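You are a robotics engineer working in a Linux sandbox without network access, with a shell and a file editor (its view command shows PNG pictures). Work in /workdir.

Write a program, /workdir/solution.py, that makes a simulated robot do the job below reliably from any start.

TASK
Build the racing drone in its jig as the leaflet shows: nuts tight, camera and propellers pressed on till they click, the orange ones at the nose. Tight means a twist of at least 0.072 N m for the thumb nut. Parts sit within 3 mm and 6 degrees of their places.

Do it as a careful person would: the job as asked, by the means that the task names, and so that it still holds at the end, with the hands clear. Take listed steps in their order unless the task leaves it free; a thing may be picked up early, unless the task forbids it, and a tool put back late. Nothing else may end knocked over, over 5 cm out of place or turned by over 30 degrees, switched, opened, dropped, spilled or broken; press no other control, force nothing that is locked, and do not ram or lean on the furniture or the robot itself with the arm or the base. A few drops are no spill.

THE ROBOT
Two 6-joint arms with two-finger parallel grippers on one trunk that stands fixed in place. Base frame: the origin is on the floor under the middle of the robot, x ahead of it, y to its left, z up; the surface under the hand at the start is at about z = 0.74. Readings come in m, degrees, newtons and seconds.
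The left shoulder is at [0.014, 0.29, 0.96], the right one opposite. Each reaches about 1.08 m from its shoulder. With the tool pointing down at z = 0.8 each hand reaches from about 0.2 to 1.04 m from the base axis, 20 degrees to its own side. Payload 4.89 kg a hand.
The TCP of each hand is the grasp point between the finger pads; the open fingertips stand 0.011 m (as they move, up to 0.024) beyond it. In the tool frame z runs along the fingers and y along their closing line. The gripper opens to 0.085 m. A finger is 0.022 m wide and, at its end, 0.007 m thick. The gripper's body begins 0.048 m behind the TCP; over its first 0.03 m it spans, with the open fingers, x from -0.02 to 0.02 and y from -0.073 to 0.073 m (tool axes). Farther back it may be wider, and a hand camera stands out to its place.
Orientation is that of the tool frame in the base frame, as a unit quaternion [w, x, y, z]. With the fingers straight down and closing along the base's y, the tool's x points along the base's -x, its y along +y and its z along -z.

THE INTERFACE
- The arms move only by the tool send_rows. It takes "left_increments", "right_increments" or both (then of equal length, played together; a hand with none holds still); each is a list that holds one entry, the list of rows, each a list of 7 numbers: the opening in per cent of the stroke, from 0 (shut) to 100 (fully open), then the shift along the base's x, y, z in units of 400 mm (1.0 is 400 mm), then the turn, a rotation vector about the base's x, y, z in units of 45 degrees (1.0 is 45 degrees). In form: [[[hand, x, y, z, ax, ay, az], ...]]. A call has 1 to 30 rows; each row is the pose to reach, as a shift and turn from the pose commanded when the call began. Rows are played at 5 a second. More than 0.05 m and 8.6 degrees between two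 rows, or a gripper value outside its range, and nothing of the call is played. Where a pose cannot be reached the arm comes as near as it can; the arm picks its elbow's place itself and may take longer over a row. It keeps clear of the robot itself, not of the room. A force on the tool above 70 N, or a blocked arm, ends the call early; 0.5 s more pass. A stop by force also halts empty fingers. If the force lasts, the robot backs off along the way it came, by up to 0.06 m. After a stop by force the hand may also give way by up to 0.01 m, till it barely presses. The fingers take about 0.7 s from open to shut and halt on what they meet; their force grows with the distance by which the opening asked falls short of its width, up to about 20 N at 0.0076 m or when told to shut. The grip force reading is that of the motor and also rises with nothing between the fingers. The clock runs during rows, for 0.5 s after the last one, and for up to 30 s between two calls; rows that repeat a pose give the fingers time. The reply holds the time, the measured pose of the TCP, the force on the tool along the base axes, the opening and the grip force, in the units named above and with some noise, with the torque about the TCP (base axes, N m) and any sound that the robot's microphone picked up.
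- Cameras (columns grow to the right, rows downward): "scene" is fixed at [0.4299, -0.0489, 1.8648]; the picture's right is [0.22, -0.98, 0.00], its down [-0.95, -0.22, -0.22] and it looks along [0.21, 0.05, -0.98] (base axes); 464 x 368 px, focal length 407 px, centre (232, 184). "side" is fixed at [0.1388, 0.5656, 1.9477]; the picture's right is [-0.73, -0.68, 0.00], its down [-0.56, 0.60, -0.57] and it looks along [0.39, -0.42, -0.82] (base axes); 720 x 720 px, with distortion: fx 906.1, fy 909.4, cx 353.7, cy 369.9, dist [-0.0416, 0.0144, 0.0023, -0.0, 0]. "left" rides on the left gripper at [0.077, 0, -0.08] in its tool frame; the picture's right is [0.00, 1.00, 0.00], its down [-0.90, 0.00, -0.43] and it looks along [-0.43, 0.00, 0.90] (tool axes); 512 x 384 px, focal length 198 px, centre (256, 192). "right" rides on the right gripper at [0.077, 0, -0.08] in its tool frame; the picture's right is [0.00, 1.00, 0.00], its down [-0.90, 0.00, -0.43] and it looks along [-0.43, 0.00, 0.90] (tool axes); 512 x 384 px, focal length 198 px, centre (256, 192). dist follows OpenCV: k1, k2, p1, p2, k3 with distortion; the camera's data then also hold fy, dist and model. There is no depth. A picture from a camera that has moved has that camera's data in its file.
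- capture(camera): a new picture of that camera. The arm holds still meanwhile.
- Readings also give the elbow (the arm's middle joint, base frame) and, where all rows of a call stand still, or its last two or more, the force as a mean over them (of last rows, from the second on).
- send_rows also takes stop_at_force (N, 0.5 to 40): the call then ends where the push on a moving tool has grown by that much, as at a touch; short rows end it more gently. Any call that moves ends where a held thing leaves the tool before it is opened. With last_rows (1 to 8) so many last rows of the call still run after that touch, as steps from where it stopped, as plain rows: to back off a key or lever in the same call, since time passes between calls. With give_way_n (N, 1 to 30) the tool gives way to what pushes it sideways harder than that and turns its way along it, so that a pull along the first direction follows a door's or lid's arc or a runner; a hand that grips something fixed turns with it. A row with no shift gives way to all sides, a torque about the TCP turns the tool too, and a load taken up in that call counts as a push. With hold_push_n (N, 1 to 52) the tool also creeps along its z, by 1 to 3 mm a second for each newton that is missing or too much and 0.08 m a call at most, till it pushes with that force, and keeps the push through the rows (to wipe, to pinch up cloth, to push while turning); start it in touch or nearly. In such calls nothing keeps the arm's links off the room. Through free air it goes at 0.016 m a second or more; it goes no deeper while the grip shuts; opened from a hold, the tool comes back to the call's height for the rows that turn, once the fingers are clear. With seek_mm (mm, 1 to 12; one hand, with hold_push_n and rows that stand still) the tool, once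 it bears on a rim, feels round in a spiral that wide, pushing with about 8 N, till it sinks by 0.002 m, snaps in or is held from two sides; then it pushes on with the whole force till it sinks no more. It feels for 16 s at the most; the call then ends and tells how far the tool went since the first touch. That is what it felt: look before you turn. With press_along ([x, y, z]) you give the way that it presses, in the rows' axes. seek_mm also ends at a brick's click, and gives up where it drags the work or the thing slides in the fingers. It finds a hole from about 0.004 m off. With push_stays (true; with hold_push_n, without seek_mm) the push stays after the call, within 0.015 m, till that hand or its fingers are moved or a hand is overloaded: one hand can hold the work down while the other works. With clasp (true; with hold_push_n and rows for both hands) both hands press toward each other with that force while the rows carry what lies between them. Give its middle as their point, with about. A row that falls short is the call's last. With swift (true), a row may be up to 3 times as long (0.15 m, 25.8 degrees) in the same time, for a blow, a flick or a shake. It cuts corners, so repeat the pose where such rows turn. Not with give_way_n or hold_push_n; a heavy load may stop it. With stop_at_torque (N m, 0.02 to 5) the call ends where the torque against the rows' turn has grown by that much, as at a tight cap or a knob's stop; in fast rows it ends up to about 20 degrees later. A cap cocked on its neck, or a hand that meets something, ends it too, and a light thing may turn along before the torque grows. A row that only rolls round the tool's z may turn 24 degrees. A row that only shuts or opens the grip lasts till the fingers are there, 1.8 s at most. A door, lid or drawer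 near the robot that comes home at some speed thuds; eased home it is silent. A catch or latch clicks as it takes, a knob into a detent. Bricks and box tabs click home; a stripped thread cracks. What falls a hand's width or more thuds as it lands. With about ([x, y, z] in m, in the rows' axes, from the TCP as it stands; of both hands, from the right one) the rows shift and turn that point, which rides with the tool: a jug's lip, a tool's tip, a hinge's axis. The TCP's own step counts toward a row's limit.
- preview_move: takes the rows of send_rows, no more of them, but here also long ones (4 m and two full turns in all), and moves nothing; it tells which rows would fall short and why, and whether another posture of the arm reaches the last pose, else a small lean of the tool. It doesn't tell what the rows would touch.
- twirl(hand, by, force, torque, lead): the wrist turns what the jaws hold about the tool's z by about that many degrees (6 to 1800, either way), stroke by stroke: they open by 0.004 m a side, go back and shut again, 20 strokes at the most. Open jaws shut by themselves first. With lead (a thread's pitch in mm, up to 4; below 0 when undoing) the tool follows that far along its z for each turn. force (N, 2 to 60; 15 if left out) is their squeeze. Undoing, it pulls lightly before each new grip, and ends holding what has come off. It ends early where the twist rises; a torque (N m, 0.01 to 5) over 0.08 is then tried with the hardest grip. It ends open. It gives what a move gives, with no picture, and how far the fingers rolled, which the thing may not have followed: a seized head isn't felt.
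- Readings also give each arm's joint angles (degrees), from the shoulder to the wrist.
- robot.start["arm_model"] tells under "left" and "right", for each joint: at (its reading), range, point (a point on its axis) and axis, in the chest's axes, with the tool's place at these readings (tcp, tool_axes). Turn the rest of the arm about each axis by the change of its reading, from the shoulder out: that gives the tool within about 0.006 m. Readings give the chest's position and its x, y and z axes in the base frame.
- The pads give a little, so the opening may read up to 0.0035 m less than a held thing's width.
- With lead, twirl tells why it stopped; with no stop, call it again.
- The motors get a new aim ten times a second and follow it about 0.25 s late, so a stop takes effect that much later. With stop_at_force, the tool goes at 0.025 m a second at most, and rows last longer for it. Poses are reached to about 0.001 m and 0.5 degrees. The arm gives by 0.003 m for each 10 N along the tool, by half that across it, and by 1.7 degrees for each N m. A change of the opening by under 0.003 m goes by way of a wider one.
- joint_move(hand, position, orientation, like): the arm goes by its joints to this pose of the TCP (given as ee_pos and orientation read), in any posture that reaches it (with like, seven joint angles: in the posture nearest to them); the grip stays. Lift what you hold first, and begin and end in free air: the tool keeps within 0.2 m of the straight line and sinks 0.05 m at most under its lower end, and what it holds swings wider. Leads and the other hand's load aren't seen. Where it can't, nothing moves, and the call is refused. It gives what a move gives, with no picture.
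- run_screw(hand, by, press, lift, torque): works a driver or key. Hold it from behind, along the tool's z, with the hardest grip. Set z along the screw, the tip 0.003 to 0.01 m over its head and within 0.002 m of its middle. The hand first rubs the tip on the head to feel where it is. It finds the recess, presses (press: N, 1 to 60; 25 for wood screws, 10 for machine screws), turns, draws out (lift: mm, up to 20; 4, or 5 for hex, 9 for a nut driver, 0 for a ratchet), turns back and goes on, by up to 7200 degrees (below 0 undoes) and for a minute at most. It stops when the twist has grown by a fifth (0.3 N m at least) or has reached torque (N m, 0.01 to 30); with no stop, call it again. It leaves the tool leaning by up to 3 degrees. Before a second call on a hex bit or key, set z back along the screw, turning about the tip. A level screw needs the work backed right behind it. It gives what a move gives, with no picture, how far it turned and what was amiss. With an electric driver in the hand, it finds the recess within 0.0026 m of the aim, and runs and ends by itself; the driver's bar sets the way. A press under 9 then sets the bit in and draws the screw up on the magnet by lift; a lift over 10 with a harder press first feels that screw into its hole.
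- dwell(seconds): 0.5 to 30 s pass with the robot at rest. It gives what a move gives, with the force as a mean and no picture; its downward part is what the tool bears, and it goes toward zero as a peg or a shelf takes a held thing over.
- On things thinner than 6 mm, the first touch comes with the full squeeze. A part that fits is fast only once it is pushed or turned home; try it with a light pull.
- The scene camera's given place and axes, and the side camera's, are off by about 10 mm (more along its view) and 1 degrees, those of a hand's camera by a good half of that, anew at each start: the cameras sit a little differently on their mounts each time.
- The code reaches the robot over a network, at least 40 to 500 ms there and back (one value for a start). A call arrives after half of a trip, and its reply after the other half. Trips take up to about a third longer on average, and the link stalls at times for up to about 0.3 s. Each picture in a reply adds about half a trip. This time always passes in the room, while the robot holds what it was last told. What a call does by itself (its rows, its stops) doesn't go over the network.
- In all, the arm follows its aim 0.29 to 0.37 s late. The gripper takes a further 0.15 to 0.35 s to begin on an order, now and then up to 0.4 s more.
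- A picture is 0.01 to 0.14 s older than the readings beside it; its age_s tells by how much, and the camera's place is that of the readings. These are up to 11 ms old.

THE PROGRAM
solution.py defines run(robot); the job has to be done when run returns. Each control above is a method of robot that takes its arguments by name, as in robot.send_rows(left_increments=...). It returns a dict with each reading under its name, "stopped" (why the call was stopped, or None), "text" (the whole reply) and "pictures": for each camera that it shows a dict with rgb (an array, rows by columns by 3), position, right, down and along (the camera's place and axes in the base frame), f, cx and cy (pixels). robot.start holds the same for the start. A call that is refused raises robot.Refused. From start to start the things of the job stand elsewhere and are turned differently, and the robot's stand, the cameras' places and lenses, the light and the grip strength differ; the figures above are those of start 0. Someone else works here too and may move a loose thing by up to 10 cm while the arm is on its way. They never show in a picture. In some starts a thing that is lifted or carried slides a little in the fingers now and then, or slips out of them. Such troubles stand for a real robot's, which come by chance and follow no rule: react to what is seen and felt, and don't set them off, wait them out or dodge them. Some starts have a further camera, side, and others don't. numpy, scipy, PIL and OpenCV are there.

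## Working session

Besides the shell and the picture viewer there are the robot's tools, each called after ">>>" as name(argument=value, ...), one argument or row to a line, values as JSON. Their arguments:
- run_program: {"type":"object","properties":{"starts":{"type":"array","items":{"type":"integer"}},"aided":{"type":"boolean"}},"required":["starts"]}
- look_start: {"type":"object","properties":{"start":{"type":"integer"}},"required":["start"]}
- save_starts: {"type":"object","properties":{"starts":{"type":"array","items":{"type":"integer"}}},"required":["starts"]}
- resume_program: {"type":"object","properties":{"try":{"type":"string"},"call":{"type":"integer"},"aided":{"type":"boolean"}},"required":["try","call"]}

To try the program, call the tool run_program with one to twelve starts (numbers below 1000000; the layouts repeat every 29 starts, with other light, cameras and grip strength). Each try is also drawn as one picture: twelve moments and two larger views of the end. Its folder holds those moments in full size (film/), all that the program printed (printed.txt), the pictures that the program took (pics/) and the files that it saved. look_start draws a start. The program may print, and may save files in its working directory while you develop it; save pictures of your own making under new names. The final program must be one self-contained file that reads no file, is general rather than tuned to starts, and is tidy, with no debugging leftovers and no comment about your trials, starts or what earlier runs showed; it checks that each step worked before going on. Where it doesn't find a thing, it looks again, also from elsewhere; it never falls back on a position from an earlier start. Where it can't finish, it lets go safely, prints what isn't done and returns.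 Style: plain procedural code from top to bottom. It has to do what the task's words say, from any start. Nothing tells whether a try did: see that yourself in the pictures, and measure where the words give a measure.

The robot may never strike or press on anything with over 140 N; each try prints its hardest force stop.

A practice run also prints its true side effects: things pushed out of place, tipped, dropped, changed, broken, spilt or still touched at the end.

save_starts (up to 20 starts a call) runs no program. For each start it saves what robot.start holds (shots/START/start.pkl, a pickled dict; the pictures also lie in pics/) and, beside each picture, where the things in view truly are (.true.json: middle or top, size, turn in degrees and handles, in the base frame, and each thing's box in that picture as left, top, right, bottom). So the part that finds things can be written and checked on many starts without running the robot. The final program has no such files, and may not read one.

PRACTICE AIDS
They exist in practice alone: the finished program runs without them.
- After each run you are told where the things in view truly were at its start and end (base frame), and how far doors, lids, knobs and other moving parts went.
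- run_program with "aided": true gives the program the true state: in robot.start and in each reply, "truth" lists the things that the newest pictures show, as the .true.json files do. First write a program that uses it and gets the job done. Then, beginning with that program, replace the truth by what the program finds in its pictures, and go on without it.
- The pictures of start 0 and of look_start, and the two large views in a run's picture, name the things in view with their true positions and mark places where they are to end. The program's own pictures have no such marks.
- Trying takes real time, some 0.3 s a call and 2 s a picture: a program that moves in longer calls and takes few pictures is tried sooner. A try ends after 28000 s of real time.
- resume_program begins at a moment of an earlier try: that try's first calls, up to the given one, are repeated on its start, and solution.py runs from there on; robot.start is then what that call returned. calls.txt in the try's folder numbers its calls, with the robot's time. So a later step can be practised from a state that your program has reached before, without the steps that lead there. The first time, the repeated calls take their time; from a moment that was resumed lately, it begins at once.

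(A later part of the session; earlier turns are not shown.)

```bash
cd /workdir; cat src/a_base.py src/b_shapes.py
```

```text
"""Builds the racing drone in its jig. Lengths are in mm and angles in degrees; poses are 4 x 4 matrices."""
from functools import lru_cache
from itertools import product

import cv2
import numpy as np
from scipy.ndimage import map_coordinates
from scipy.spatial.transform import Rotation

HANDS = ("left", "right")
SIDE = {"left": 1, "right": -1}
CORNERS = ((1, 1), (-1, 1), (-1, -1), (1, -1))
W = {}  # all that is known of the robot and the bench


# ---------------------------------------------------------------- poses

def pose(place=(0, 0, 0), turn=(0, 0, 0)):
    """The pose at a place, turned by a rotation vector."""
    result = np.eye(4)
    result[:3, :3] = cv2.Rodrigues(np.radians(turn, dtype=float))[0]
    result[:3, 3] = place
    return result


def flat(x, y, z, yaw=0.0):
    return pose((x, y, z), (0, 0, yaw))


def inverse(frame):
    return np.linalg.inv(frame)


def apply(frame, points):
    return np.asarray(points, float) @ frame[:3, :3].T + frame[:3, 3]


def turn_of(frame):
    return Rotation.from_matrix(frame[:3, :3]).as_rotvec(degrees=True)


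def yaw_of(frame):
    return np.degrees(np.arctan2(frame[1, 0] - frame[0, 1], frame[0, 0] + frame[1, 1]))


def raised(frame, height):
    return pose((0, 0, height)) @ frame


def turned(frame, pivot, turn):
    """A pose turned about a point, by a rotation vector in the base's axes."""
    return pose(pivot, turn) @ pose(-np.asarray(pivot)) @ frame


def length(vector):
    return np.sqrt(np.square(vector).sum(-1))


def cross(first, second):
    return np.array([first[k - 2] * second[k - 1] - first[k - 1] * second[k - 2] for k in range(3)])


def unit(vector):
    return vector / (length(vector)[..., None] + 1e-12)


def wrapped(angle):
    return (angle + 180) % 360 - 180


def apart(first, second):
    """The distance and the angle between two poses."""
    return length(first[:3, 3] - second[:3, 3]), length(turn_of(first @ inverse(second)))


DOWN = pose(turn=(0, 180, 0))
LENS = pose((77, 0, -80), (0, -25.45, 0)) @ flat(0, 0, 0, 90)
PINCH = pose((0, 0, 21))  # where the fingertips hold a part


def hand_pose(place, yaw=0.0, lean=(0, 0)):
    """The tool pointing down with its camera behind it as seen along yaw, then leant about the base's x and y."""
    return pose(place, (lean[0], lean[1], 0)) @ flat(0, 0, 0, yaw) @ DOWN


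def yaw_and_lean(tool):
    axis = cross((0, 0, -1), tool[:3, 2])
    lean = unit(axis) * np.degrees(np.arctan2(length(axis), -tool[2, 2]))
    return yaw_of(pose(turn=-lean) @ tool @ DOWN), lean[:2]


def reach_of_tips(gap):
    """How far the fingertips stand beyond the TCP at an opening."""
    return np.sqrt(57.5 ** 2 - (gap / 2 - 5.5) ** 2) - 33.0


# ---------------------------------------------------------------- the arms

UPPER_ARM, FOREARM, WRIST_OFFSET, WRIST_LINK, HAND_LENGTH = 425.0, 392.0, 134.0, 100.0, 242.0


def posture(hand, tool):
    """How the arm stands with its tool at a pose: spare reach, two joint angles and balls that enclose its links."""
    mirror = np.array([1, -SIDE[hand], 1])
    root = W["root"][hand] * mirror
    tip, ahead, fingers = tool[:3, 3] * mirror, -tool[:3, 0] * mirror, tool[:3, 2] * mirror
    wrist = tip - HAND_LENGTH * fingers
    out = wrist - root
    pan = np.arctan2(out[1], out[0]) - np.arcsin(min(1.0, WRIST_OFFSET / length(out[:2])))
    along, inward = np.array([np.cos(pan), np.sin(pan), 0]), np.array([-np.sin(pan), np.cos(pan), 0])
    link = unit(cross(fingers, inward))
    knuckle = wrist - WRIST_LINK * link
    run, rise = (knuckle - root) @ along, knuckle[2] - root[2]
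    span = np.hypot(run, rise)
    bend = np.arccos(np.clip((span ** 2 - UPPER_ARM ** 2 - FOREARM ** 2) / (2 * UPPER_ARM * FOREARM), -1, 1))
    lift = np.arctan2(run, rise) - np.arctan2(FOREARM * np.sin(bend), UPPER_ARM + FOREARM * np.cos(bend))
    elbow = root + UPPER_ARM * (np.sin(lift) * along + np.array([0, 0, np.cos(lift)]))
    roll = np.arctan2(cross(link, ahead) @ fingers, link @ ahead)
    balls = np.array([elbow - 5 * inward, knuckle - 147 * inward, knuckle - 10 * link, wrist - 20 * fingers,
                      wrist + 80 * fingers]) * mirror
    return {"spare": UPPER_ARM + FOREARM - span, "pan": np.degrees(pan), "roll": np.degrees(roll),
            "balls": balls, "radii": np.array([58, 45, 45, 45, 45])}


def reachable(hand, tool):
    """Whether the arm gets its tool to a pose, and keeps off the walls there."""
    stance = posture(hand, tool)
    sideways = stance["balls"][:, 1] * SIDE[hand] + stance["radii"]
    return stance["spare"] > 8 and abs(stance["roll"]) < 168 and sideways.max() < W["wall"][hand] - 15


def unwound_yaw(hand, tool):
    """The tool's yaw, counted so that the last joint gets from one such yaw to any other within its range."""
    stance = posture(hand, tool)
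    near = (stance["roll"] - stance["pan"]) * SIDE[hand]
    return near + wrapped(yaw_and_lean(tool)[0] - near)


def note(reply):
    """Takes in the readings of a reply."""
    W["reply"] = reply
    W["heard"] += str(reply.get("heard", ""))
    for hand in HANDS:
        w, x, y, z = reply[hand + "_orientation"]
        turn = Rotation.from_quat([x, y, z, w]).as_rotvec(degrees=True)
        W["tool"][hand] = pose(1000 * np.array(reply[hand + "_ee_pos"]), turn)
        W["gap"][hand] = 1000 * reply[hand + "_finger_gap"]
        W["force"][hand] = np.array(reply[hand + "_wrist_force"])
    return reply


def play(hand, path, gap=None, **options):
    """Moves the tool through the poses of a path, a row each, until something stops it."""
    if gap is not None:
        W["grip"][hand] = float(np.clip(gap / 0.85, 0, 100))
    for first in range(0, len(path), 22):
        part, start = path[first:first + 22], W["aim"][hand]
        rows = [[W["grip"][hand], *((goal[:3, 3] - start[:3, 3]) / 400).tolist(),
                 *(turn_of(goal @ inverse(start)) / 45).tolist()] for goal in part]
        reply = note(W["robot"].send_rows(**{hand + "_increments": [rows]}, **options))
        W["aim"][hand] = part[-1]
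        distance, angle = apart(part[-1], W["tool"][hand])
        settled = first + 22 >= len(path)
        if reply["stopped"] or "hold_push_n" in options or (settled and (distance > 8 or angle > 3)):
            W["aim"][hand] = W["tool"][hand]
            break
    return reply


def line(hand, start, goal, step=40.0):
    """The poses on the straight way from one pose to another."""
    yaws = unwound_yaw(hand, start), unwound_yaw(hand, goal)
    leans = yaw_and_lean(start)[1], yaw_and_lean(goal)[1]
    turning = np.hypot(yaws[1] - yaws[0], length(leans[1] - leans[0]))
    count = int(np.ceil(max(apart(start, goal)[0] / step, turning / 7.5, 1)))
    return [hand_pose(start[:3, 3] * (1 - t) + goal[:3, 3] * t, yaws[0] * (1 - t) + yaws[1] * t,
                      leans[0] * (1 - t) + leans[1] * t) for t in np.arange(1, count + 1) / count]


def glide(hand, *goals, gap=None, step=40.0, rest=2, **options):
    """Moves straight from goal to goal and rests at the last one for some rows."""
    path = [W["aim"][hand]]
    for goal in goals:
        path += line(hand, path[-1], goal, step)
    return play(hand, path[1:] + [path[-1]] * rest, gap, **options)


def settle(hand, goal, tolerance):
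    """Brings the tool closely to a pose. The arm ignores very small steps, so it backs off and comes again."""
    for attempt in range(5):
        distance, angle = apart(W["tool"][hand], goal)
        if distance < tolerance and angle < 0.45:
            break
        if attempt:
            miss = 0.7 * (W["tool"][hand][:3, 3] - goal[:3, 3])
            W["aim"][hand] = pose(miss) @ turned(goal, goal[:3, 3], 0.7 * turn_of(W["tool"][hand] @ inverse(goal)))
        play(hand, [raised(goal @ flat(0, 0, 0, 1.3), 3), goal, goal, goal])
    return apart(W["tool"][hand], goal)[0] < 2


def lower(hand, stages, force=3.0):
    """Goes straight down until it touches, in stages: each a height and the step by which it is approached."""
    path, top = [W["aim"][hand]], W["tool"][hand][2, 3]
    for height, step in stages:
        if height < top:
            path += line(hand, path[-1], raised(path[-1], height - top), step)
            top = height
    return bool(play(hand, path[1:] + path[-1:], stop_at_force=force)["stopped"])


def squeeze(hand, gap):
    """Opens or shuts the fingers and waits for them."""
    return play(hand, [W["aim"][hand]] * 4, gap)


def park(hand):
    """Takes a hand up and back, out of the other one's way."""
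    rest = hand_pose((420, 330 * SIDE[hand], W["table"] + 290))
    if apart(W["aim"][hand], rest)[0] > 20:
        glide(hand, raised(W["aim"][hand], max(0, W["table"] + 170 - W["aim"][hand][2, 3])), rest, gap=85, rest=0)


def begin(robot):
    W.clear()
    W.update(robot=robot, heard="", tool={}, gap={}, force={}, mount={hand: np.eye(4) for hand in HANDS},
             offsets={hand: [] for hand in HANDS}, tint={hand: TABLE_RGB for hand in HANDS}, sighted=set(),
             wall={hand: np.inf for hand in HANDS}, table=740.0, loose=[], built=[], load={hand: None for hand in HANDS})
    start = note(robot.start)
    W["aim"] = dict(W["tool"])
    W["grip"] = {hand: min(100.0, W["gap"][hand] / 0.85) for hand in HANDS}
    W["root"] = {hand: 1000 * (np.array(start["arm_model"][hand]["point"][0]) + start["chest position"])
                 for hand in HANDS}


# ---------------------------------------------------------------- shapes

OTHER, TABLE, UNSEEN, WHITE, GREY, DARK, RED, ORANGE, GOLD, GREEN, TEAL, BLUE, PURPLE, KNOWN = range(14)
UP = np.array([0.0, 0.0, 1.0])


def prism(colour, outline, low, high, edges="all", frame=np.eye(4)):
    """A convex solid: an anticlockwise outline between two heights. Edges tells which of them show crisply."""
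    foot = np.c_[outline, np.full(len(outline), float(low))]
    top, along = foot + (high - low) * UP, np.roll(foot, -1, 0) - foot
    out = unit(np.cross(along, UP))
    lines = [(top[i], along[i], out[i], UP) for i in range(len(top)) if edges != "none"]
    if edges == "all":
        lines += [(foot[i], along[i], out[i], -UP) for i in range(len(top))]
        lines += [(foot[i], top[i] - foot[i], out[i], out[i - 1]) for i in range(len(top))]
    marks = []
    for start, run, first, second in lines:
        count = int(np.clip(length(run) / 2.5, 1, 24))
        marks += [(start + (0.1 + 0.8 * (k + 0.5) / count) * run, unit(run), first, second) for k in range(count)]
    normals = np.vstack([UP, -UP, out])
    solid = {"colour": colour, "corners": np.vstack([foot, top]), "marks": np.reshape(marks, (-1, 4, 3)),
             "faces": np.c_[normals, np.r_[-high, low, -(out * foot).sum(1)]]}
    return moved(solid, frame)


def moved(solid, frame):
    marks = solid["marks"] @ frame[:3, :3].T
    marks[:, 0] += frame[:3, 3]
    return {"colour": solid["colour"], "corners": apply(frame, solid["corners"]), "marks": marks,
            "faces": solid["faces"] @ inverse(frame)}


def box(colour, xs, ys, zs, edges="all", frame=np.eye(4)):
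    return prism(colour, [(xs[0], ys[0]), (xs[1], ys[0]), (xs[1], ys[1]), (xs[0], ys[1])], *zs, edges, frame)


def drum(colour, centre, radius, zs, edges="all", frame=np.eye(4)):
    angles = np.arange(16) * np.pi / 8
    return prism(colour, centre + 1.013 * radius * np.c_[np.cos(angles), np.sin(angles)], *zs, edges, frame)


def shape_of(*solids):
    """Solids gathered into arrays. A mark is a point of an edge, the edge's direction and its faces' normals."""
    most = max(len(solid["faces"]) for solid in solids)
    return {"solids": solids, "colours": np.array([solid["colour"] for solid in solids]),
            "corners": np.vstack([solid["corners"] for solid in solids]),
            "faces": np.array([np.resize(solid["faces"], (most, 4)) for solid in solids]),
            "marks": np.vstack([solid["marks"] for solid in solids]),
            "mark_colours": np.concatenate([[solid["colour"]] * len(solid["marks"]) for solid in solids])}


def cast(shape, eye, rays):
    """How far rays go until they meet a shape, and the colour that they meet."""
    faces = shape["faces"].astype(np.float32)
    slopes = faces[..., :3] @ rays.T.astype(np.float32) + 1e-9
    crossings = -(faces @ np.append(eye, 1).astype(np.float32))[..., None] / slopes
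    entry = np.where(slopes < 0, crossings, 0).max(1)
    entry[entry >= np.where(slopes > 0, crossings, np.inf).min(1)] = np.inf
    return entry.min(0), np.where(np.isinf(entry.min(0)), OTHER, shape["colours"][entry.argmin(0)])


def skin_of(shape):
    """Points all over a shape's solids, closer together on the small ones."""
    points = []
    for solid in shape["solids"]:
        foot, top = np.split(solid["corners"], 2)
        step = np.clip(np.ptp(solid["corners"], axis=0).min() / 4, 3.5, 12)
        ends = np.hstack([foot, top])
        rim = np.vstack([np.linspace(first, second, int(length((second - first)[:3]) / step) + 1, endpoint=False)
                         for first, second in zip(ends, np.roll(ends, -1, 0))])
        points += list(np.linspace(rim[:, :3], rim[:, 3:], int(length(top[0] - foot[0]) / step) + 2))
        rings = int(-(solid["faces"][2:] @ np.append(foot.mean(0), 1)).max() / step)
        points += [ring.reshape(-1, 3) for ring in np.linspace(ends.mean(0), rim, rings + 1, endpoint=False)]
    return np.vstack(points)


def hand_shape(gap):
    """The wrist, the gripper's camera and body and the fingers at an opening, in the tool's frame."""
    tip, pad = reach_of_tips(gap), gap / 2
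    solids = [drum(DARK, (0, 0), 46, (-290, -150), "none"), box(DARK, (30, 95), (-23, 23), (-125, -80), "none"),
              drum(DARK, (0, 0), 40, (-150, -78), "none"), box(DARK, (-20, 20), (-32, 32), (-78, -49), "none")]
    for side in (0, 180):
        across = flat(0, 0, 0, side) @ pose(turn=np.full(3, 120 / np.sqrt(3)))
        solids += [box(DARK, (pad, pad + 7), (tip - 38, tip), (-11, 11), "none", across),
                   prism(DARK, [(pad + 6, tip - 48), (pad + 17, tip - 48), (pad + 14, tip - 9), (pad + 6, tip - 6)],
                         -8, 8, "none", across),
                   prism(DARK, [(8, -72), (20, -78), (pad + 13, tip - 46), (pad + 7, tip - 39), (pad + 2, tip - 44)],
                         -18, 18, "none", across),
                   prism(DARK, [(20, -84), (68, -84), (pad + 33, tip - 48), (pad + 25, tip - 44), (pad + 8, tip - 44)],
                         -13, 13, "none", across)]
    return shape_of(*solids)


def mirrored(side):
    """The outline whose one half is given, about the x axis."""
    return [(x, -y) for x, y in side] + [(x, y) for x, y in side[::-1] if y]


def propeller_shape(colour):
    blade = mirrored([(8, 4.7), (20, 7.8), (34, 8.45), (50, 6.65), (63.4, 2.1)])
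    return shape_of(drum(colour, (0, 0), 7.2, (0, 16.6)),
                    *(prism(colour, blade, -0.5, 0.5, frame=flat(0, 0, 4.9, yaw) @ pose(turn=(21, 0, 0)))
                      for yaw in (0, 180)))


EAR = mirrored([(20, 8), (48, 8), (52, 6.9), (55, 4), (56.1, 0)])
SHAPES = {
    "jig": shape_of(box(WHITE, (-107.65, 107.65), (-107.65, 107.65), (0, 6.7), "top"),
                    box(WHITE, (-65, 65), (-48, 48), (0, 21), "none"),
                    *(drum(WHITE, (88.4 * x, 88.4 * y), 11, (0, 24.5), "none") for x, y in CORNERS),
                    box(DARK, (-42, 42), (-42, 42), (21, 24.5), "none"),
                    box(DARK, (-64, 58), (-16, 16), (21, 24.5), "none"),
                    box(ORANGE, (-63.4, -38.2), (-12.6, 12.6), (24.5, 31.7), "top"),
                    box(DARK, (-60.4, -41.2), (-9.6, 9.6), (24.5, 31.8), "none"),
                    *(drum(GREY, (15.25 * x, 15.25 * y), 1.5, (24.5, 54.5), "none") for x, y in CORNERS),
                    *(drum(GREY, (34 * x, 34 * y), 2, (24.5, 72.5), "none") for x, y in CORNERS)),
    "arm": shape_of(box(DARK, (13.8, 115), (-7.9, 7.9), (0, 5)), box(GOLD, (56.8, 60.4), (-3.4, 3.4), (5, 8.2)),
                    drum(DARK, (125, 0), 15.3, (0, 8)), drum(DARK, (125, 0), 13, (8, 21), "none"),
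                    drum(GREY, (125, 0), 12.7, (21, 24.9), "top"), drum(GREY, (125, 0), 2.5, (24.9, 34), "none")),
    "speed controller": shape_of(box(DARK, (-21, 21), (-21, 21), (0, 3), "none"),
                                 box(GOLD, (21, 40.6), (-7.7, 7.7), (1.4, 7.9)),
                                 box(BLUE, (-19.9, 20.6), (-11.6, 11.6), (3, 7.2)),
                                 box(BLUE, (-11, 11), (-20.6, 20.6), (3, 6.6)),
                                 *(drum(DARK, (15.25 * x, 15.25 * y), 3.3, (3, 9), "none") for x, y in CORNERS)),
    "flight controller": shape_of(box(GREEN, (-19, 19), (-19, 19), (0, 3), "none"),
                                  box(DARK, (-14, 7), (-7.5, 7.5), (3, 8.8), "none"),
                                  prism(WHITE, [(-13.7, 0), (-3.8, -6.9), (-3.8, 6.9)], 8.8, 9),
                                  box(WHITE, (-3.8, 6.3), (-2.6, 2.6), (8.8, 9)),
                                  box(WHITE, (12.9, 18.3), (-8.1, 8.1), (8.3, 8.5)),
                                  box(WHITE, (-7, 7), (13.3, 18.7), (8.3, 8.5)),
                                  box(GREY, (-7, 7), (-18.7, -13.3), (8.3, 8.5), "none"),
                                  *(drum(DARK, (15.25 * x, 15.25 * y), 3.3, (3, 9), "none") for x, y in CORNERS)),
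    "camera": shape_of(box(RED, (-9.1, 9.1), (-9.1, 9.1), (0, 23.8)),
                       drum(DARK, (0, 0), 6.4, (9.1, 17.8), frame=pose((0, 0, 15.9), (0, -90, 0)))),
    "standoff": shape_of(drum(PURPLE, (0, 0), 5.75, (0.2, 29.6))),
    "top plate": shape_of(box(DARK, (-48, 48), (-19.1, 19.1), (0, 3)),
                          box(GREY, (-20, 20), (-17.8, 17.8), (3, 9.1), "top"),
                          *(prism(DARK, EAR, 0, 3, frame=flat(0, 0, 0, yaw)) for yaw in (45, 135, 225, 315))),
    "nut": shape_of(drum(GOLD, (0, 0), 7.35, (0.7, 9.4))),
    "orange propeller": propeller_shape(ORANGE),
    "teal propeller": propeller_shape(TEAL),
}
WINDINGS = shape_of(drum(ORANGE, (0, 0), 11.1, (-0.3, -0.2)))  # of the motor under a propeller
SKINS = {kind: skin_of(shape) for kind, shape in SHAPES.items()}
```

```bash
cd /workdir; cat src/c_sight.py src/d_jig.py
```

```text
# ---------------------------------------------------------------- pictures

TABLE_RGB = np.array([112.0, 134.0, 154.0])
HUES = {RED: (-20, 12, 0.55, 35), ORANGE: (12, 35, 0.62, 70), GOLD: (35, 64, 0.55, 35), GREEN: (90, 168, 0.35, 25),
        TEAL: (168, 192, 0.6, 60), BLUE: (198, 230, 0.68, 55), PURPLE: (236, 300, 0.38, 30)}
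GLARES = {GOLD: (35, 64, 0.22, 250), TEAL: (168, 195, 0.25, 140)}
CHANNELS = {WHITE: (0.8, 0, 0), GREY: (0.8, 0, 0), DARK: (1.2, 0, -1.7), RED: (1, -1, 0), ORANGE: (0.7, 0, -0.7),
            GOLD: (0.35, 0.35, -1), GREEN: (-0.4, 1, -1.2), TEAL: (-0.9, 1.2, -0.4), BLUE: (-1.2, 0, 0.8),
            PURPLE: (0.6, -1.6, 0.6)}


def hue_saturation_value(rgb):
    hue, saturation, value = cv2.split(cv2.cvtColor(rgb.astype(np.float32), cv2.COLOR_RGB2HSV))
    return (hue + 40) % 360 - 40, saturation, value


def colours_of(rgb):
    """Sorts the pixels of a balanced picture by colour."""
    hue, saturation, value = hue_saturation_value(rgb)
    colours = np.full(hue.shape, OTHER, np.uint8)
    colours[saturation < 0.22] = GREY
    colours[(saturation < 0.22) & (value > 165)] = WHITE
    colours[(value < 55) | ((saturation < 0.3) & (value < 80))] = DARK
    colours[(hue > 188) & (hue < 228) & (saturation > 0.13 + 0.2 * np.clip(1.5 - value / 80, 0, 1))
            & (saturation < 0.6) & (value > 55)] = TABLE
    for colour, (first, last, least_saturation, least_value) in [*HUES.items(), *GLARES.items()]:
        colours[(hue >= first) & (hue < last) & (saturation > least_saturation) & (value > least_value)] = colour
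    return colours


def picture_of(hand, shot):
    """A hand camera's shot with its colours balanced on the table's, and the fingers masked."""
    turn = Rotation.from_matrix(np.array([shot["right"], shot["down"], shot["along"]]).T).as_rotvec(degrees=True)
    given, read = pose(1000 * np.array(shot["position"]), turn), W["tool"][hand] @ LENS
    W["offsets"][hand].append(np.r_[given[:3, 3] - read[:3, 3], turn_of(given @ inverse(read))])
    hue, saturation, value = hue_saturation_value(shot["rgb"])
    table = shot["rgb"][(hue > 180) & (hue < 235) & (saturation > 0.08) & (saturation < 0.55) & (value > 70)]
    if len(table) > 8000:
        W["tint"][hand] = np.percentile(table, 60, axis=0)
    rgb = (shot["rgb"] * TABLE_RGB / W["tint"][hand]).astype(np.float32)
    picture = {"hand": hand, "given": given, "rgb": rgb, "colours": colours_of(rgb), "f": shot["f"],
               "centre": np.array([shot["cx"], shot["cy"]]) - 0.5}
    fingers = hand_shape(W["gap"][hand])["solids"][3:]
    picture["colours"][covered(picture, fingers, tool_at(picture), 1 if hand in W["sighted"] else 16)] = UNSEEN
    return picture


def look(hand):
    return picture_of(hand, W["robot"].capture(camera=hand)["pictures"][hand])


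def tool_at(picture):
    """Where the tool stood for a picture. The camera's data are finer than the readings but have a steady offset."""
    if picture.get("offsets") != len(W["offsets"][picture["hand"]]):
        offset = np.mean(W["offsets"][picture["hand"]], axis=0)
        lens = pose(turn=-offset[3:]) @ picture["given"]
        lens[:3, 3] = picture["given"][:3, 3] - offset[:3]
        picture.update(tool=lens @ inverse(LENS), offsets=len(W["offsets"][picture["hand"]]))
    return picture["tool"]


def lens_at(picture):
    return tool_at(picture) @ LENS @ W["mount"][picture["hand"]]


def view_of(target, yaw, distance, pitch=0.0):
    """The tool pose whose camera has a target at a distance, in the free part of its picture."""
    tool = flat(0, 0, 0, yaw) @ pose(turn=(0, -pitch, 0)) @ DOWN
    return pose(target - apply(tool, LENS[:3, 3] + distance * np.array([-0.2, 0, 0.98]))) @ tool


def pixels_of(picture, points, lens=None):
    seen = apply(inverse(lens_at(picture) if lens is None else lens), points)
    return seen[..., :2] / np.maximum(seen[..., 2:], 5) * picture["f"] + picture["centre"]


def rays_of(picture, pixels):
    rays = np.insert((np.asarray(pixels) - picture["centre"]) / picture["f"], 2, 1, axis=-1)
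    return unit(rays) @ lens_at(picture)[:3, :3].T


def point_at(picture, pixel, height):
    """The point at a height that shows at a pixel."""
    eye, ray = lens_at(picture)[:3, 3], rays_of(picture, pixel)
    return eye + ray * (height - eye[2]) / min(ray[2], -0.05)


def colours_at(picture, pixels):
    rows, columns = picture["colours"].shape
    column, row = np.moveaxis(np.rint(pixels).astype(int), -1, 0)
    inside = (column >= 0) & (column < columns) & (row >= 0) & (row < rows)
    return np.where(inside, picture["colours"][row.clip(0, rows - 1), column.clip(0, columns - 1)], UNSEEN)


def covered(picture, solids, frame, margin):
    """The pixels that solids at a pose cover, with a margin."""
    mask = np.zeros(picture["colours"].shape, np.uint8)
    for solid in solids:
        corners = pixels_of(picture, apply(frame, solid["corners"])).clip(-5000, 5000)
        cv2.fillConvexPoly(mask, cv2.convexHull(np.rint(corners).astype(np.int32)), 1)
    return cv2.dilate(mask, np.ones((2 * margin + 1, 2 * margin + 1))) > 0


# ---------------------------------------------------------------- finding a shape in pictures

def votes_for(colour):
    """How each colour seen speaks for a place that should have a colour."""
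    votes = np.full(13, -0.3, np.float32)
    votes[[TABLE, UNSEEN, OTHER]] = 0 if colour == GREY else -1, 0, 0.2
    akin = {DARK: [GREY], GREY: [WHITE, DARK, ORANGE], WHITE: [GREY], GREEN: [DARK, GREY, OTHER, BLUE],
            BLUE: [DARK], GOLD: [ORANGE], PURPLE: [DARK], RED: [DARK]}
    votes[akin.get(colour, [])] = 0.8 if colour == GREEN else 0.5
    votes[colour] = 1
    return votes


def likeness(picture, shape, frame, spread=0.0):
    """How well a picture shows a shape at a pose, slid sideways by up to spread. Gives the score and that pose."""
    corners = apply(frame, shape["corners"])
    outline, eye, middle = pixels_of(picture, corners), lens_at(picture)[:3, 3], corners.mean(0)
    step = max(np.ptp(outline, axis=0).max() / 32, 0.8)
    slack = int(np.ceil(spread * picture["f"] / length(middle - eye) / step))
    axes = [np.arange(-4 - slack, np.ptp(side) // step + 5 + slack) * step + side.min() for side in outline.T]
    grid = np.stack(np.meshgrid(*axes), axis=-1)
    inner = grid[slack:grid.shape[0] - slack, slack:grid.shape[1] - slack]
    rays = rays_of(picture, inner.reshape(-1, 2)) @ frame[:3, :3]
    wanted = cast(shape, apply(inverse(frame), eye), rays)[1].reshape(inner.shape[:2])
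    seen, body = colours_at(picture, grid), (wanted != OTHER).astype(np.uint8)
    rim = cv2.dilate(body, np.ones((9, 9))) > cv2.dilate(body, np.ones((5, 5)))
    present = [colour for colour in np.unique(wanted) if colour != OTHER]
    if not present:
        return -1.0, frame
    main = max(present, key=lambda colour: (wanted == colour).sum())
    pairs = [(votes_for(colour)[seen], wanted == colour) for colour in present]
    pairs.append((votes_for(main).clip(0)[seen], rim * -(body.sum() / rim.sum())))
    scores = sum(cv2.matchTemplate(image.astype(np.float32), mask.astype(np.float32), cv2.TM_CCORR)
                 for image, mask in pairs)
    row, column = np.unravel_index(scores.argmax(), scores.shape)
    shifted = pixels_of(picture, middle) + step * (np.array([column, row]) - slack)
    return scores.max() / body.sum(), pose(point_at(picture, shifted, middle[2]) - middle) @ frame


def edges_of(picture, shape, frame, lens, span):
    """Seeks a shape's outline within span pixels. Gives its points, where they were found and the way across."""
    eye = apply(inverse(frame), lens[:3, 3])
    facing = np.einsum("nij,nj->ni", shape["marks"][:, 2:], eye - shape["marks"][:, 0]) > 0
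    outline = facing[:, 0] != facing[:, 1]
    (points, along, first, second), colours = shape["marks"][outline].swapaxes(0, 1), shape["mark_colours"][outline]
    outside = points + 0.3 * unit(first + second)
    depth, behind = cast(shape, eye, unit(outside - eye))
    pixels, ahead, beside = (pixels_of(picture, apply(frame, at), lens) for at in (points, points + along, outside))
    along = unit(ahead - pixels)
    across = along[:, ::-1] * (1, -1)
    across *= np.sign(((beside - pixels) * across).sum(1))[:, None]
    steps = np.arange(-span - 1, span + 1.01, 0.5)
    probes = (pixels[:, None, None] + steps[:, None, None] * across[:, None, None]
              + np.array([-1, 0, 1])[:, None] * along[:, None, None])
    rgb = np.stack([map_coordinates(picture["rgb"][..., k], [probes[..., 1], probes[..., 0]], order=1).mean(2)
                    for k in range(3)], axis=-1)
    profile = np.einsum("nsk,nk->ns", rgb, np.reshape([CHANNELS[colour] for colour in colours], (-1, 3)))
    fall = profile[:, :-2] - profile[:, 2:]
    fall, steps = (fall[:, :-2] + 2 * fall[:, 1:-1] + fall[:, 2:]) / 4, steps[2:-2]
    peak = (fall * np.exp(-0.5 * (steps / span) ** 2)).argmax(1)
    before, top, after = (fall[np.arange(len(peak)), np.clip(peak + k, 0, len(steps) - 1)] for k in (-1, 0, 1))
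    offset = steps[peak] + np.clip(0.25 * (before - after) / np.minimum(before - 2 * top + after, -1e-6), -0.5, 0.5)
    found = pixels + offset[:, None] * across
    visible = (depth > length(points - eye) - 0.3) & (behind != colours)
    visible &= (colours_at(picture, found + across) != UNSEEN) & (colours_at(picture, pixels) != UNSEEN)
    good = visible & (top > 6) & (peak > 0) & (peak < len(steps) - 1)
    return points[good], found[good], across[good], visible.sum()


def fit(pictures, shape, frame, freedom, axes=None, spans=(4, 2.5, 2, 2)):
    """Lays a shape's outline on the edges in pictures. Freedom tells how far it may shift along and turn about the
    axes and, with six more numbers, how far the camera may on its mount. Gives the pose, the change of the mount
    and the share of the outline that was met."""
    axes = pose(apply(frame, shape["corners"]).mean(0)) if axes is None else axes
    freedom = np.pad(np.array(freedom, float), (0, 12 - len(freedom)))
    free, change = np.eye(12)[freedom > 0] * freedom, np.zeros(12)
    lenses = [lens_at(picture) for picture in pictures]

    def poses(change):
        return axes @ pose(change[:3], change[3:6]) @ inverse(axes) @ frame, pose(change[6:9], change[9:])

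    def misses(change):
        placed, mount = poses(change)
        return np.concatenate([((pixels_of(picture, apply(placed, points), lens @ mount) - found) * across).sum(1)
                               for picture, lens, (points, found, across, _) in zip(pictures, lenses, edges)])

    for span in spans:
        placed, mount = poses(change)
        edges = [edges_of(picture, shape, placed, lens @ mount, span) for picture, lens in zip(pictures, lenses)]
        miss = misses(change)
        slopes = np.array([(misses(change + 1e-4 * way) - miss) / 1e-4 for way in free]).T
        so_far, step = change[freedom > 0] / freedom[freedom > 0], np.zeros(len(free))
        for scale in (3, 2, 1, 1, 1, 1):
            weights = 2 / (1 + ((miss + slopes @ step) / (scale * max(0.3, span / 8))) ** 2)
            step = -np.linalg.solve((slopes.T * weights) @ slopes + np.eye(len(free)),
                                    slopes.T @ (weights * miss) + so_far)
        change = change + step @ free
    met = (np.abs(miss + slopes @ step) < 0.8).sum() / max(sum(edge[3] for edge in edges), 8)
    return (*poses(change), met)


# ---------------------------------------------------------------- the jig and the cameras' mounts

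def blobs_of(picture, mask, least, most):
    """The places on the table of a mask's patches whose area lies between two bounds, the largest first."""
    _, _, stats, centres = cv2.connectedComponentsWithStats(mask.astype(np.uint8))
    eye, found = lens_at(picture)[:3, 3], []
    for size, centre in zip(stats[1:, cv2.CC_STAT_AREA], centres[1:]):
        place = point_at(picture, centre, W["table"] + 8)
        area = size * ((place - eye) @ lens_at(picture)[:3, 2] / picture["f"]) ** 2
        if size >= 4 and least < area < most and length(place - eye) < 650:
            found.append((area, place))
    return [place for _, place in sorted(found, key=lambda blob: -blob[0])]


def best_of(results):
    return max(results, key=lambda result: result[0], default=(-1.0, None))


def match(picture, shape, rests, near, spread, step=15):
    """The pose near a place in which a shape best matches a picture, and its score."""
    middle = (shape["corners"].min(0) + shape["corners"].max(0)) / 2
    frames = [flat(0, 0, W["table"], yaw) @ rest for rest, turn in rests for yaw in range(0, turn, step)]
    rough = [likeness(picture, shape, pose((near - apply(frame, middle)) * (1, 1, 0)) @ frame, spread)
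             for frame in frames]
    rough.sort(key=lambda result: -result[0])
    return best_of(likeness(picture, shape, turned(frame, apply(frame, middle), (0, 0, yaw)), 8)
                   for _, frame in rough[:3] for yaw in (0, -step / 3, step / 3))


def spot_jig(picture):
    """The jig's rough pose and its score: white plate, black base and orange socket."""
    dark = cv2.morphologyEx((picture["colours"] == DARK).astype(np.uint8), cv2.MORPH_CLOSE, np.ones((5, 5)))
    results = []
    for place in blobs_of(picture, dark, 2500, 20000):
        score, frame = match(picture, SHAPES["jig"], [(np.eye(4), 360)], place, 35)
        frame, _, met = fit([picture], SHAPES["jig"], frame, (20, 20, 10, 0, 0, 8), spans=(8, 6, 4, 3, 2))
        socket = covered(picture, SHAPES["jig"]["solids"][8:9], frame, 1)
        if (picture["colours"][socket] == ORANGE).sum() > 0.08 * socket.sum():
            results.append((score * met, frame))
    return best_of(results)


def find_jig():
    """Seeks the jig in the first pictures, then from other places, and parks both hands."""
    first = W["robot"].start["pictures"]
    score, W["jig"] = best_of(spot_jig(picture_of(hand, first[hand])) for hand in HANDS if hand in first)
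    for hand in HANDS:
        park(hand)
    for x, y in ((600, 100), (750, 0), (600, 300), (450, 0)):
        for hand in HANDS:
            if score < 0.3:
                glide(hand, hand_pose((x, y * SIDE[hand], 1050)))
                score, W["jig"] = spot_jig(look(hand))
                park(hand)
    return score >= 0.3


def fit_mount(hand, pictures):
    """Fits the jig and a camera's mount to views of the jig. Tells whether they agree."""
    score, frame = best_of(spot_jig(picture) for picture in pictures[:1])
    frame = frame if score > 0.3 else W["jig"]
    for spans, height in (((16, 12, 8, 6, 4, 3), 10), ((3, 2, 2, 2), 0)):
        frame, mount, met = fit(pictures, SHAPES["jig"], frame, (10, 10, height, 0, 0, 3, 8, 8, 10, 1, 1, 1),
                                spans=spans)
        W["mount"][hand] = W["mount"][hand] @ mount
        if not W["sighted"] and abs(frame[2, 3] - W["table"]) > 2.5:
            W["table"] = frame[2, 3]
        frame[2, 3] = W["table"]
    if met > 0.8:
        W["jig"] = frame
        W["sighted"].add(hand)
    return met > 0.8


def sight_in(hand):
    """Finds how a hand's camera sits on its mount, from views of the jig all round. Gives the pictures."""
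    for farther in (0, 40):
        pictures, W["mount"][hand] = [], np.eye(4)
        for yaw, distance, pitch in ((0, 260, 8), (110, 190, 0), (60, 210, 22), (0, 190, 28), (-40, 170, 8),
                                     (-70, 230, 18), (-140, 190, 0)):
            tool = view_of(apply(W["jig"], (0, 0, 15)), yaw * SIDE[hand], distance + farther, pitch)
            if reachable(hand, tool):
                glide(hand, tool)
                pictures.append(look(hand))
        if len(pictures) > 3 and fit_mount(hand, pictures):
            return pictures
    return []


def survey(hand):
    """Pictures of a hand's half of the bench."""
    pictures = []
    for x, y, yaw, pitch in ((170, 320, -110, 14), (90, 190, 0, 12), (-40, 310, 0, 0), (-220, 220, 0, 0)):
        glide(hand, hand_pose(apply(W["jig"], (x, y * SIDE[hand], 250)), yaw * SIDE[hand], (0, -pitch)))
        pictures.append(look(hand))
    return pictures
```

```bash
cd /workdir; cat src/e_stock.py src/f_plan.py
```

```text
# ---------------------------------------------------------------- what lies on the bench

UPRIGHT = np.eye(4)
LOOKS = {  # how many there are, the colours to seek and their area, and the ways to lie with the yaws that differ
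    "top plate": (1, [(DARK,), (DARK, GREY)], 2000, 9000, [(UPRIGHT, 180)]),
    "arm": (4, [(DARK,), (DARK, GREY)], 700, 5000, [(UPRIGHT, 360)]),
    "speed controller": (1, [(BLUE,)], 400, 2600, [(UPRIGHT, 360)]),
    "camera": (1, [(RED,)], 120, 1200, [(UPRIGHT, 360)]),
    "orange propeller": (2, [(ORANGE,)], 500, 2600, [(UPRIGHT, 180)]),
    "teal propeller": (2, [(TEAL,)], 500, 2600, [(UPRIGHT, 180)]),
    "standoff": (4, [(PURPLE,)], 35, 700, [(UPRIGHT, 1), (pose((0, 0, 5.9), (0, 90, 0)), 180)]),
    "nut": (4, [(GOLD,)], 25, 420, [(UPRIGHT, 1)]),
    "flight controller": (1, [(GREEN, WHITE, GREY, DARK, OTHER)], 700, 2600, [(UPRIGHT, 360)]),
}
SURE = 0.55
CELL, MAP_CORNER, MAP_SIZE = 4, np.array([150, -900]), np.array([1200, 1800])
CELLS = np.moveaxis(np.mgrid[:MAP_SIZE[0]:CELL, :MAP_SIZE[1]:CELL], 0, -1) + MAP_CORNER + CELL / 2


def known_things():
    return [{"kind": "jig", "frame": W["jig"]}] + W["built"] + W["loose"]


def corners_of(part):
    return apply(part["frame"], SHAPES[part["kind"]]["corners"])


def middle_of(part):
    return (corners_of(part).min(0) + corners_of(part).max(0)) / 2


def is_upright(part):
    return part["frame"][2, 2] > 0.9


def floor_under(place):
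    """The height of the table at a place, or of the jig's plate."""
    return W["table"] + 7.8 * (np.abs(apply(inverse(W["jig"]), place)[:2]).max() < 107)


def disc(size):
    return cv2.getStructuringElement(cv2.MORPH_ELLIPSE, (size // 2 * 2 + 1,) * 2)


def broad(mask, width):
    """The cells of a map's mask that belong to patches at least so wide."""
    return cv2.morphologyEx(mask.astype(np.uint8), cv2.MORPH_OPEN, disc(width // CELL)) > 0


def silhouettes(picture, things, margin):
    mask = np.zeros(picture["colours"].shape, bool)
    for thing in things:
        mask |= covered(picture, SHAPES[thing["kind"]]["solids"], thing["frame"], margin)
    return mask


def plan_of(picture):
    """A picture's colours laid out on the table's map, with the known things marked."""
    colours = np.where(silhouettes(picture, known_things(), 2), KNOWN, picture["colours"])
    return colours_at({"colours": colours}, pixels_of(picture, np.insert(CELLS, 2, W["table"], axis=-1)))


def cell_of(place):
    return tuple(((place[:2] - MAP_CORNER).clip(0, MAP_SIZE - 1) // CELL).astype(int))


def in_clear_view(picture, part):
    """Whether a picture looks steeply down on most of a part."""
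    sight = middle_of(part) - lens_at(picture)[:3, 3]
    shown = colours_at(picture, pixels_of(picture, corners_of(part))) != UNSEEN
    return shown.mean() > 0.8 and length(sight[:2]) < -0.8 * sight[2]


def measure(pictures, part, spans=(6, 4, 3, 2)):
    """Refines the pose of a part that rests on the table or on another thing, and rates it."""
    shape, middle = SHAPES[part["kind"]], middle_of(part)
    views = [picture for picture in pictures
             if (colours_at(picture, pixels_of(picture, corners_of(part))) != UNSEEN).mean() > 0.6]
    views = sorted(views, key=lambda picture: length(lens_at(picture)[:3, 3] - middle))[:3] or pictures
    yaw = 0 if part["kind"] in ("nut", "standoff") and is_upright(part) else 10
    part["frame"] = fit(views, shape, part["frame"], (8, 8, 6 * (len(views) > 1), 0, 0, yaw), spans=spans)[0]
    height = corners_of(part)[:, 2].min() - floor_under(middle_of(part))
    part["raw"] = height  # dev
    if height < (1.7 if part["kind"] == "standoff" else 3.5):
        part["frame"] = fit(views, shape, raised(part["frame"], -height), (8, 8, 0, 0, 0, yaw), spans=(3, 2, 2))[0]
    part["score"] = np.mean(sorted(likeness(picture, shape, part["frame"])[0] for picture in views)[-2:])
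    return part


def take_stock(pictures):
    """Brings the list of loose parts up to date with new pictures."""
    for picture in pictures:
        W["loose"] = [part for part in W["loose"] if not in_clear_view(picture, part)
                      or likeness(picture, SHAPES[part["kind"]], part["frame"], 4)[0] > 0.15]
    for picture in pictures:
        picture["backdrop"] = broad(~np.isin(plan_of(picture), (TABLE, KNOWN)), 70)
    for kind, (count, seeds, least, most, rests) in LOOKS.items():
        count -= len(of_kind(W["built"], kind))
        for seed, picture in product(seeds, pictures):
            if not count or (GREY in seed and len(of_kind(W["loose"], kind)) >= count):
                break
            sharing = [thing for thing in known_things() if np.isin(seed, SHAPES[thing["kind"]]["colours"]).any()]
            mask = np.isin(picture["colours"], seed) & ~silhouettes(picture, sharing, 3)
            for place in blobs_of(picture, mask, least, most):
                if not picture["backdrop"][cell_of(place)]:
                    consider(pictures, kind, readings(picture, kind, rests, place, most ** 0.5 / 2.5))
        ranked = sorted(of_kind(W["loose"], kind), key=lambda part: -part["score"])
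        W["loose"] = without(W["loose"], *(part for part in ranked[count:] if part["score"] < SURE or not count))


def readings(picture, kind, rests, place, spread):
    """The poses of a part, on the table or on the jig's plate, that would explain a patch seen at a place."""
    frames = []
    for (rest, turn), floor in product(rests, {floor_under(place + (20 * x, 20 * y, 0)) for x, y in CORNERS}):
        near = point_at(picture, pixels_of(picture, place), floor + 8)
        score, frame = match(picture, SHAPES[kind], [(raised(rest, floor - W["table"]), turn)], near, spread)
        if score > 0.25 and floor_under(middle_of({"kind": kind, "frame": frame})) == floor:
            frames.append(frame)
    return [frame for frame in frames if stands_out(picture, kind, frame)]


def stands_out(picture, kind, frame):
    """Whether a match has a colour of its own, or the table or known things all round it."""
    solids = SHAPES[kind]["solids"]
    ring = covered(picture, solids, frame, 6) & ~covered(picture, solids, frame, 3)
    ring &= ~silhouettes(picture, known_things(), 2) & (picture["colours"] != UNSEEN)
    return solids[0]["colour"] in (RED, TEAL, PURPLE) or (picture["colours"][ring] != TABLE).sum() <= 0.25 * ring.sum()


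def consider(pictures, kind, frames):
    """Lists the best of some matches of one patch, if it bears measuring and beats what is listed at that place."""
    if frames:
        part = max((measure(pictures, {"kind": kind, "frame": frame}) for frame in frames), key=lambda part: part["score"])
        rivals = [other for other in of_kind(W["loose"], kind) if length(middle_of(other) - middle_of(part)) < 14]
        if part["score"] > max([0.27] + [other["score"] for other in rivals]):
            W["loose"] = without(W["loose"], *rivals) + [part]


def of_kind(things, kind):
    return [thing for thing in things if thing["kind"] == kind]


def without(things, *others):
    return [thing for thing in things if not any(thing is other for other in others)]


def map_bench(pictures):
    """Maps the heights of all that is no part: low clutter, the tray, the leaning leaflets and the walls."""
    plans = np.array([plan_of(picture) for picture in pictures])
    _, patches, stats, _ = cv2.connectedComponentsWithStats((plans == TABLE).any(0).astype(np.uint8))
    W["bare"] = bare = patches == 1 + stats[1:, cv2.CC_STAT_AREA].argmax()
    taken = ~bare & ((~np.isin(plans, (KNOWN, UNSEEN))).sum(0) >= (plans == KNOWN).sum(0))
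    tall, depth = broad(taken & ~broad((plans == RED).any(0), 50), 90), np.zeros(bare.shape)
    for row in range(np.argmax(bare.sum(1) > 100) + 10, len(depth)):
        depth[row] = (depth[row - 1] + CELL) * (tall[max(row - 10, 0):row + 10].any(0) & taken[row])
    heights = np.maximum(12 * broad(taken, 8), 35 * (broad(taken, 70) & (depth == 0)))
    heights = np.maximum(heights, cv2.dilate(np.minimum(1.8 * depth, 300), disc(3)))
    W["bench"] = np.kron(heights, np.ones((CELL, CELL))).astype(np.float32)
    for hand in HANDS:
        W["wall"][hand] = np.percentile((bare * CELLS[..., 1] * SIDE[hand]).max(1)[bare.any(1)], 85)


# ---------------------------------------------------------------- room to work

FIXED, OPENING, TRAVEL_HEIGHT = -1, 9.0, 88.0
MARGINS = ((1.5, np.inf), (3, 22), (6, 8), (11, 2))  # a sideways margin, and the cost of not having it
AROUND = np.array([(np.cos(angle), np.sin(angle)) for angle in np.arange(8) * np.pi / 4])


def draw_relief():
    """Maps the height of all that stands on the table, and which loose part is on top."""
    heights, owners = np.zeros(MAP_SIZE, np.float32), np.full(MAP_SIZE, FIXED, np.int16)
    things = known_things()
    solids = [(apply(thing["frame"], solid["corners"]), max(number - len(things) + len(W["loose"]), FIXED))
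              for number, thing in enumerate(things) for solid in SHAPES[thing["kind"]]["solids"]]
    for corners, owner in sorted(solids, key=lambda solid: solid[0][:, 2].max()):
        outline = cv2.convexHull(np.rint(corners[:, 1::-1] - MAP_CORNER[::-1]).astype(np.int32))
        cv2.fillConvexPoly(heights, outline, corners[:, 2].max() - W["table"])
        cv2.fillConvexPoly(owners, outline, owner)
    owners[W["bench"] > heights] = FIXED
    W.update(heights=np.maximum(heights, W["bench"]), owners=owners, drawn=list(W["loose"]), costs={})


def struck_by(points, margin, part):
    """The owners of all that reaches up to some points, within a sideways margin, but for one part."""
    cells = np.rint(points[:, :2] - MAP_CORNER).astype(int).clip(12, MAP_SIZE - 13)
    (first, left), (last, right) = cells.min(0) - 12, cells.max(0) + 13
    low = points[:, 2] - W["table"] - 0.3 < W["heights"][first:last, left:right].max()
    rows, columns = np.moveaxis(cells[low, None] + np.rint(margin * AROUND).astype(int), -1, 0)
    struck = W["heights"][rows, columns] > points[low, 2:] - W["table"] - 0.3
    return {owner for owner in np.unique(W["owners"][rows, columns][struck])
            if owner == FIXED or W["drawn"][owner] is not part}


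@lru_cache(None)
def hand_points(width):
    """Points on the hand, both shut on a width and opened from it."""
    return np.vstack([skin_of(hand_shape(width + OPENING)), skin_of(shape_of(*hand_shape(width)["solids"][4::4]))])


def overhead(tool, points):
    """The pose above another one, in which points that ride on the tool are at travelling height."""
    return raised(tool, max(0, W["table"] + TRAVEL_HEIGHT - apply(tool, points)[:, 2].min()))


def cost_of_pose(hand, tool, width, part):
    """What it costs to have the hand at a pose, and the loose parts that are in the way there."""
    key = hand, width, id(part), np.rint(tool * 20 + 0.01).astype(int).tobytes()
    if key not in W["costs"]:
        fits = reachable(hand, tool) and reachable(hand, raised(tool, TRAVEL_HEIGHT))
        W["costs"][key] = cost_of_room(apply(tool, hand_points(width)), part) if fits else (np.inf, [])
    return W["costs"][key]


def cost_of_room(points, part):
    for margin, cost in MARGINS:
        owners = struck_by(points, margin, part)
        if owners and cost == np.inf and FIXED not in owners:
            return 150 * len(owners), [W["drawn"][owner] for owner in owners]
        if owners:
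            return cost, []
    return 0, []


def crowding(part, frame, margin, height):
    """The loose parts that would touch a part at a pose, higher up than a height."""
    points = apply(raised(frame, height), SKINS[part["kind"]])
    return [W["drawn"][owner] for owner in struck_by(points, 1, part) | struck_by(points, margin, part)
            if owner != FIXED]


def travel(hand, goal, gap=None):
    """Takes a hand up, across and down to a pose, round the leaflets, with the other hand out of its way."""
    for other in HANDS:
        if other != hand:
            park(other)
    draw_relief()
    load, points = W["load"][hand], hand_points(round(max(W["gap"][hand] - OPENING, 1)))[::3]
    if load:
        points = np.vstack([points, apply(inverse(load["hold"]), SKINS[load["kind"]][::3])])
    ends = [overhead(tool, points) for tool in (W["aim"][hand], goal)]
    for back in (0, 60, 120, 200):
        way = [ends[0], *(pose((-back, 0, 0)) @ end for end in ends if back), ends[1]]
        path = [tool for first, second in zip(way, way[1:]) for tool in line(hand, first, second, 20)]
        if not any(struck_by(apply(raised(tool, -4), points), 3 if back else 8, None)
                   or not reachable(hand, tool) for tool in path[1:-2]):
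            break
    else:
        way = ends
    stops = [tool for tool, before in zip(way + [goal], [W["aim"][hand]] + way) if max(apart(tool, before)) > 0.5]
    if stops or gap is not None:
        glide(hand, *stops, gap=gap)
    return apart(W["tool"][hand], goal)[0] < 10


def view(target, distance, hands=HANDS):
    """A picture of a place, from the handiest pose in reach. Gives None where there is no such pose."""
    draw_relief()
    options = []
    for hand, yaw, pitch in product(hands, range(-150, 180, 30), (0, 15, 30, 45)):
        tool = view_of(target, yaw, distance, pitch)
        if reachable(hand, tool):
            options.append((cost_of_going(hand, tool) + pitch, hand, tool))
    for _, hand, tool in sorted(options, key=lambda option: option[0]):
        if not struck_by(apply(raised(tool, -10), hand_points(76)), 11, None):
            return look(hand) if travel(hand, tool, 85) else None
    return None


# ---------------------------------------------------------------- choosing a grip

ALL_ROUND, FINE_PITCHES = range(0, 360, 15), (0, 8, 16, -8, -16)
GRIPS = {  # the place along the part, the width there, the height of the tips and the hand's yaws
    "arm": [(83, 16, 1.2, (0, 180))],
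    "speed controller": [(0, 42, 1.0, (0, 180))],
    "flight controller": [(0, 38, 1.0, (0, 90, 180, 270))],
    "camera": [(0, 18, 10, (0, 180))],
    "standoff": [(0, 12, 20, ALL_ROUND)],
    "top plate": [(0, 36, 4.2, (0, 180)), (0, 40, 4.2, (90, 270))],
    "nut": [(0, 15, 2.5, ALL_ROUND)],
    "orange propeller": [(0, 14, 9.5, range(0, 360, 30))],
    "teal propeller": [(0, 14, 9.5, range(0, 360, 30))],
}
ROUGH_GRIPS = {"arm": [(125, 26, 11, ALL_ROUND)], "camera": [(-4.4, 27, 10, (90, 270))]}  # only to shift a part
LYING_GRIPS = {"standoff": [(7, 12, 1.2, (0, 180))]}


@lru_cache(None)
def hold_at(along, width, height, yaw, pitch):
    """The tool's pose in a part's frame. Pitched fingers have their lower corner near the place of the grip."""
    slope = np.radians(pitch)
    ahead = 11 * np.cos(slope) * np.clip(pitch / 25, -0.7, 0.7)
    return (flat(along, 0, 0, yaw) @ pose((ahead, 0, height + 11 * abs(np.sin(slope))), (0, -pitch, 0)) @ DOWN
            @ pose((0, 0, -reach_of_tips(width))))


def holds_on(part, pitches, rough):
    """The ways to hold a part as it lies: a cost, the width and the tool's pose in the part's frame."""
    grips, level = GRIPS[part["kind"]] + ROUGH_GRIPS.get(part["kind"], []) * rough, np.eye(4)
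    if not is_upright(part):
        grips, (x, y, _), axis = LYING_GRIPS[part["kind"]] * rough, middle_of(part), part["frame"][:3, 2]
        heading = np.degrees(np.arctan2(axis[1], axis[0]))
        level = inverse(part["frame"]) @ flat(x, y, corners_of(part)[:, 2].min(), heading)
    return [(abs(pitch) * (1.2 if pitch > 0 else 1.4), width, level @ hold_at(along, width, height, yaw, pitch))
            for along, width, height, yaws in grips for yaw in yaws for pitch in pitches]


def cost_of_turning(hand, first, second):
    return abs(unwound_yaw(hand, first) - unwound_yaw(hand, second)) / 25


def cost_of_going(hand, tool):
    wrong_side = max(0, (W["jig"][1, 3] - tool[1, 3]) * SIDE[hand])
    return cost_of_turning(hand, W["aim"][hand], tool) + (apart(W["aim"][hand], tool)[0] + 5 * wrong_side) / 150


def cost_of_failures(part, hold):
    """A part that could not be gripped is tried last, and in another way."""
    return sum(10 + 25 * (apart(hold, failed)[1] < 50) for failed in part.get("failures", []))


def best_move(parts, goals, pitches, rough=False):
    """The cheapest way to take one of some parts to one of some poses, or None."""
    starts = [(cost + cost_of_going(hand, part["frame"] @ hold) + cost_of_failures(part, hold), part, hand, width, hold)
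              for part in parts for cost, width, hold in holds_on(part, pitches, rough) for hand in HANDS
              if reachable(hand, part["frame"] @ hold)]
    best = {"cost": np.inf}
    for cost, part, hand, width, hold in sorted(starts, key=lambda start: start[0]):
        if cost >= best["cost"]:
            break
        taking, first = cost_of_pose(hand, part["frame"] @ hold, width, part)
        for goal in goals if cost + taking < best["cost"] else []:
            leaving, second = cost_of_pose(hand, goal @ hold, width, part)
            total = cost + taking + leaving
            if total < best["cost"]:
                total += cost_of_turning(hand, part["frame"] @ hold, goal @ hold)
            if total < best["cost"]:
                best = {"cost": total, "part": part, "hand": hand, "width": width, "hold": hold, "goal": goal,
                        "in the way": first + second}
    return best if "part" in best else None


def free_spots(part):
    """Poses on the bare table with room all round for a part, those near the jig first."""
    empty = W["bare"] & (W["heights"].reshape(-1, CELL, W["bare"].shape[1], CELL).max((1, 3)) == 0)
    room = CELL * cv2.distanceTransform(empty.astype(np.uint8), cv2.DIST_L2, 5)
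    corners = SHAPES[part["kind"]]["corners"]
    middle = (corners.min(0) + corners.max(0)) / 2 * (1, 1, 0)
    places = CELLS[room > length((corners - middle)[:, :2]).max() + 30]
    handy = (3 * W["jig"][:2, 3] + middle_of(part)[:2]) / 4 - (120, 0)
    spots = []
    while len(places) and len(spots) < 6:
        spots.append(places[length(places - handy).argmin()])
        places = places[length(places - spots[-1]) > 70]
    return [[flat(x, y, W["table"], yaw) @ pose(-middle) for yaw in range(0, 360, 30)] for x, y in spots]


def move_aside(part, seats=None):
    """A move that stands a part on a free spot, if possible one from which it can go to a seat."""
    pitches = (0, 12, 24, 36, 48, 60, -12, -24, -36, -48, -60) if is_upright(part) else (35, -55, 45, -45)
    for goals, _ in product(free_spots(part), range(1 if is_upright(part) else 2)):
        if not is_upright(part):
            part["frame"] = part["frame"] @ pose((0, 0, 29.8), (180, 0, 0))
        move = best_move([part], goals, pitches, rough=True)
        while move and seats and not best_move([{"kind": part["kind"], "frame": move["goal"]}], seats, FINE_PITCHES):
            goals = without(goals, move["goal"])
            move = best_move([part], goals, pitches, rough=True)
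        if move:
            return move
    return None
```

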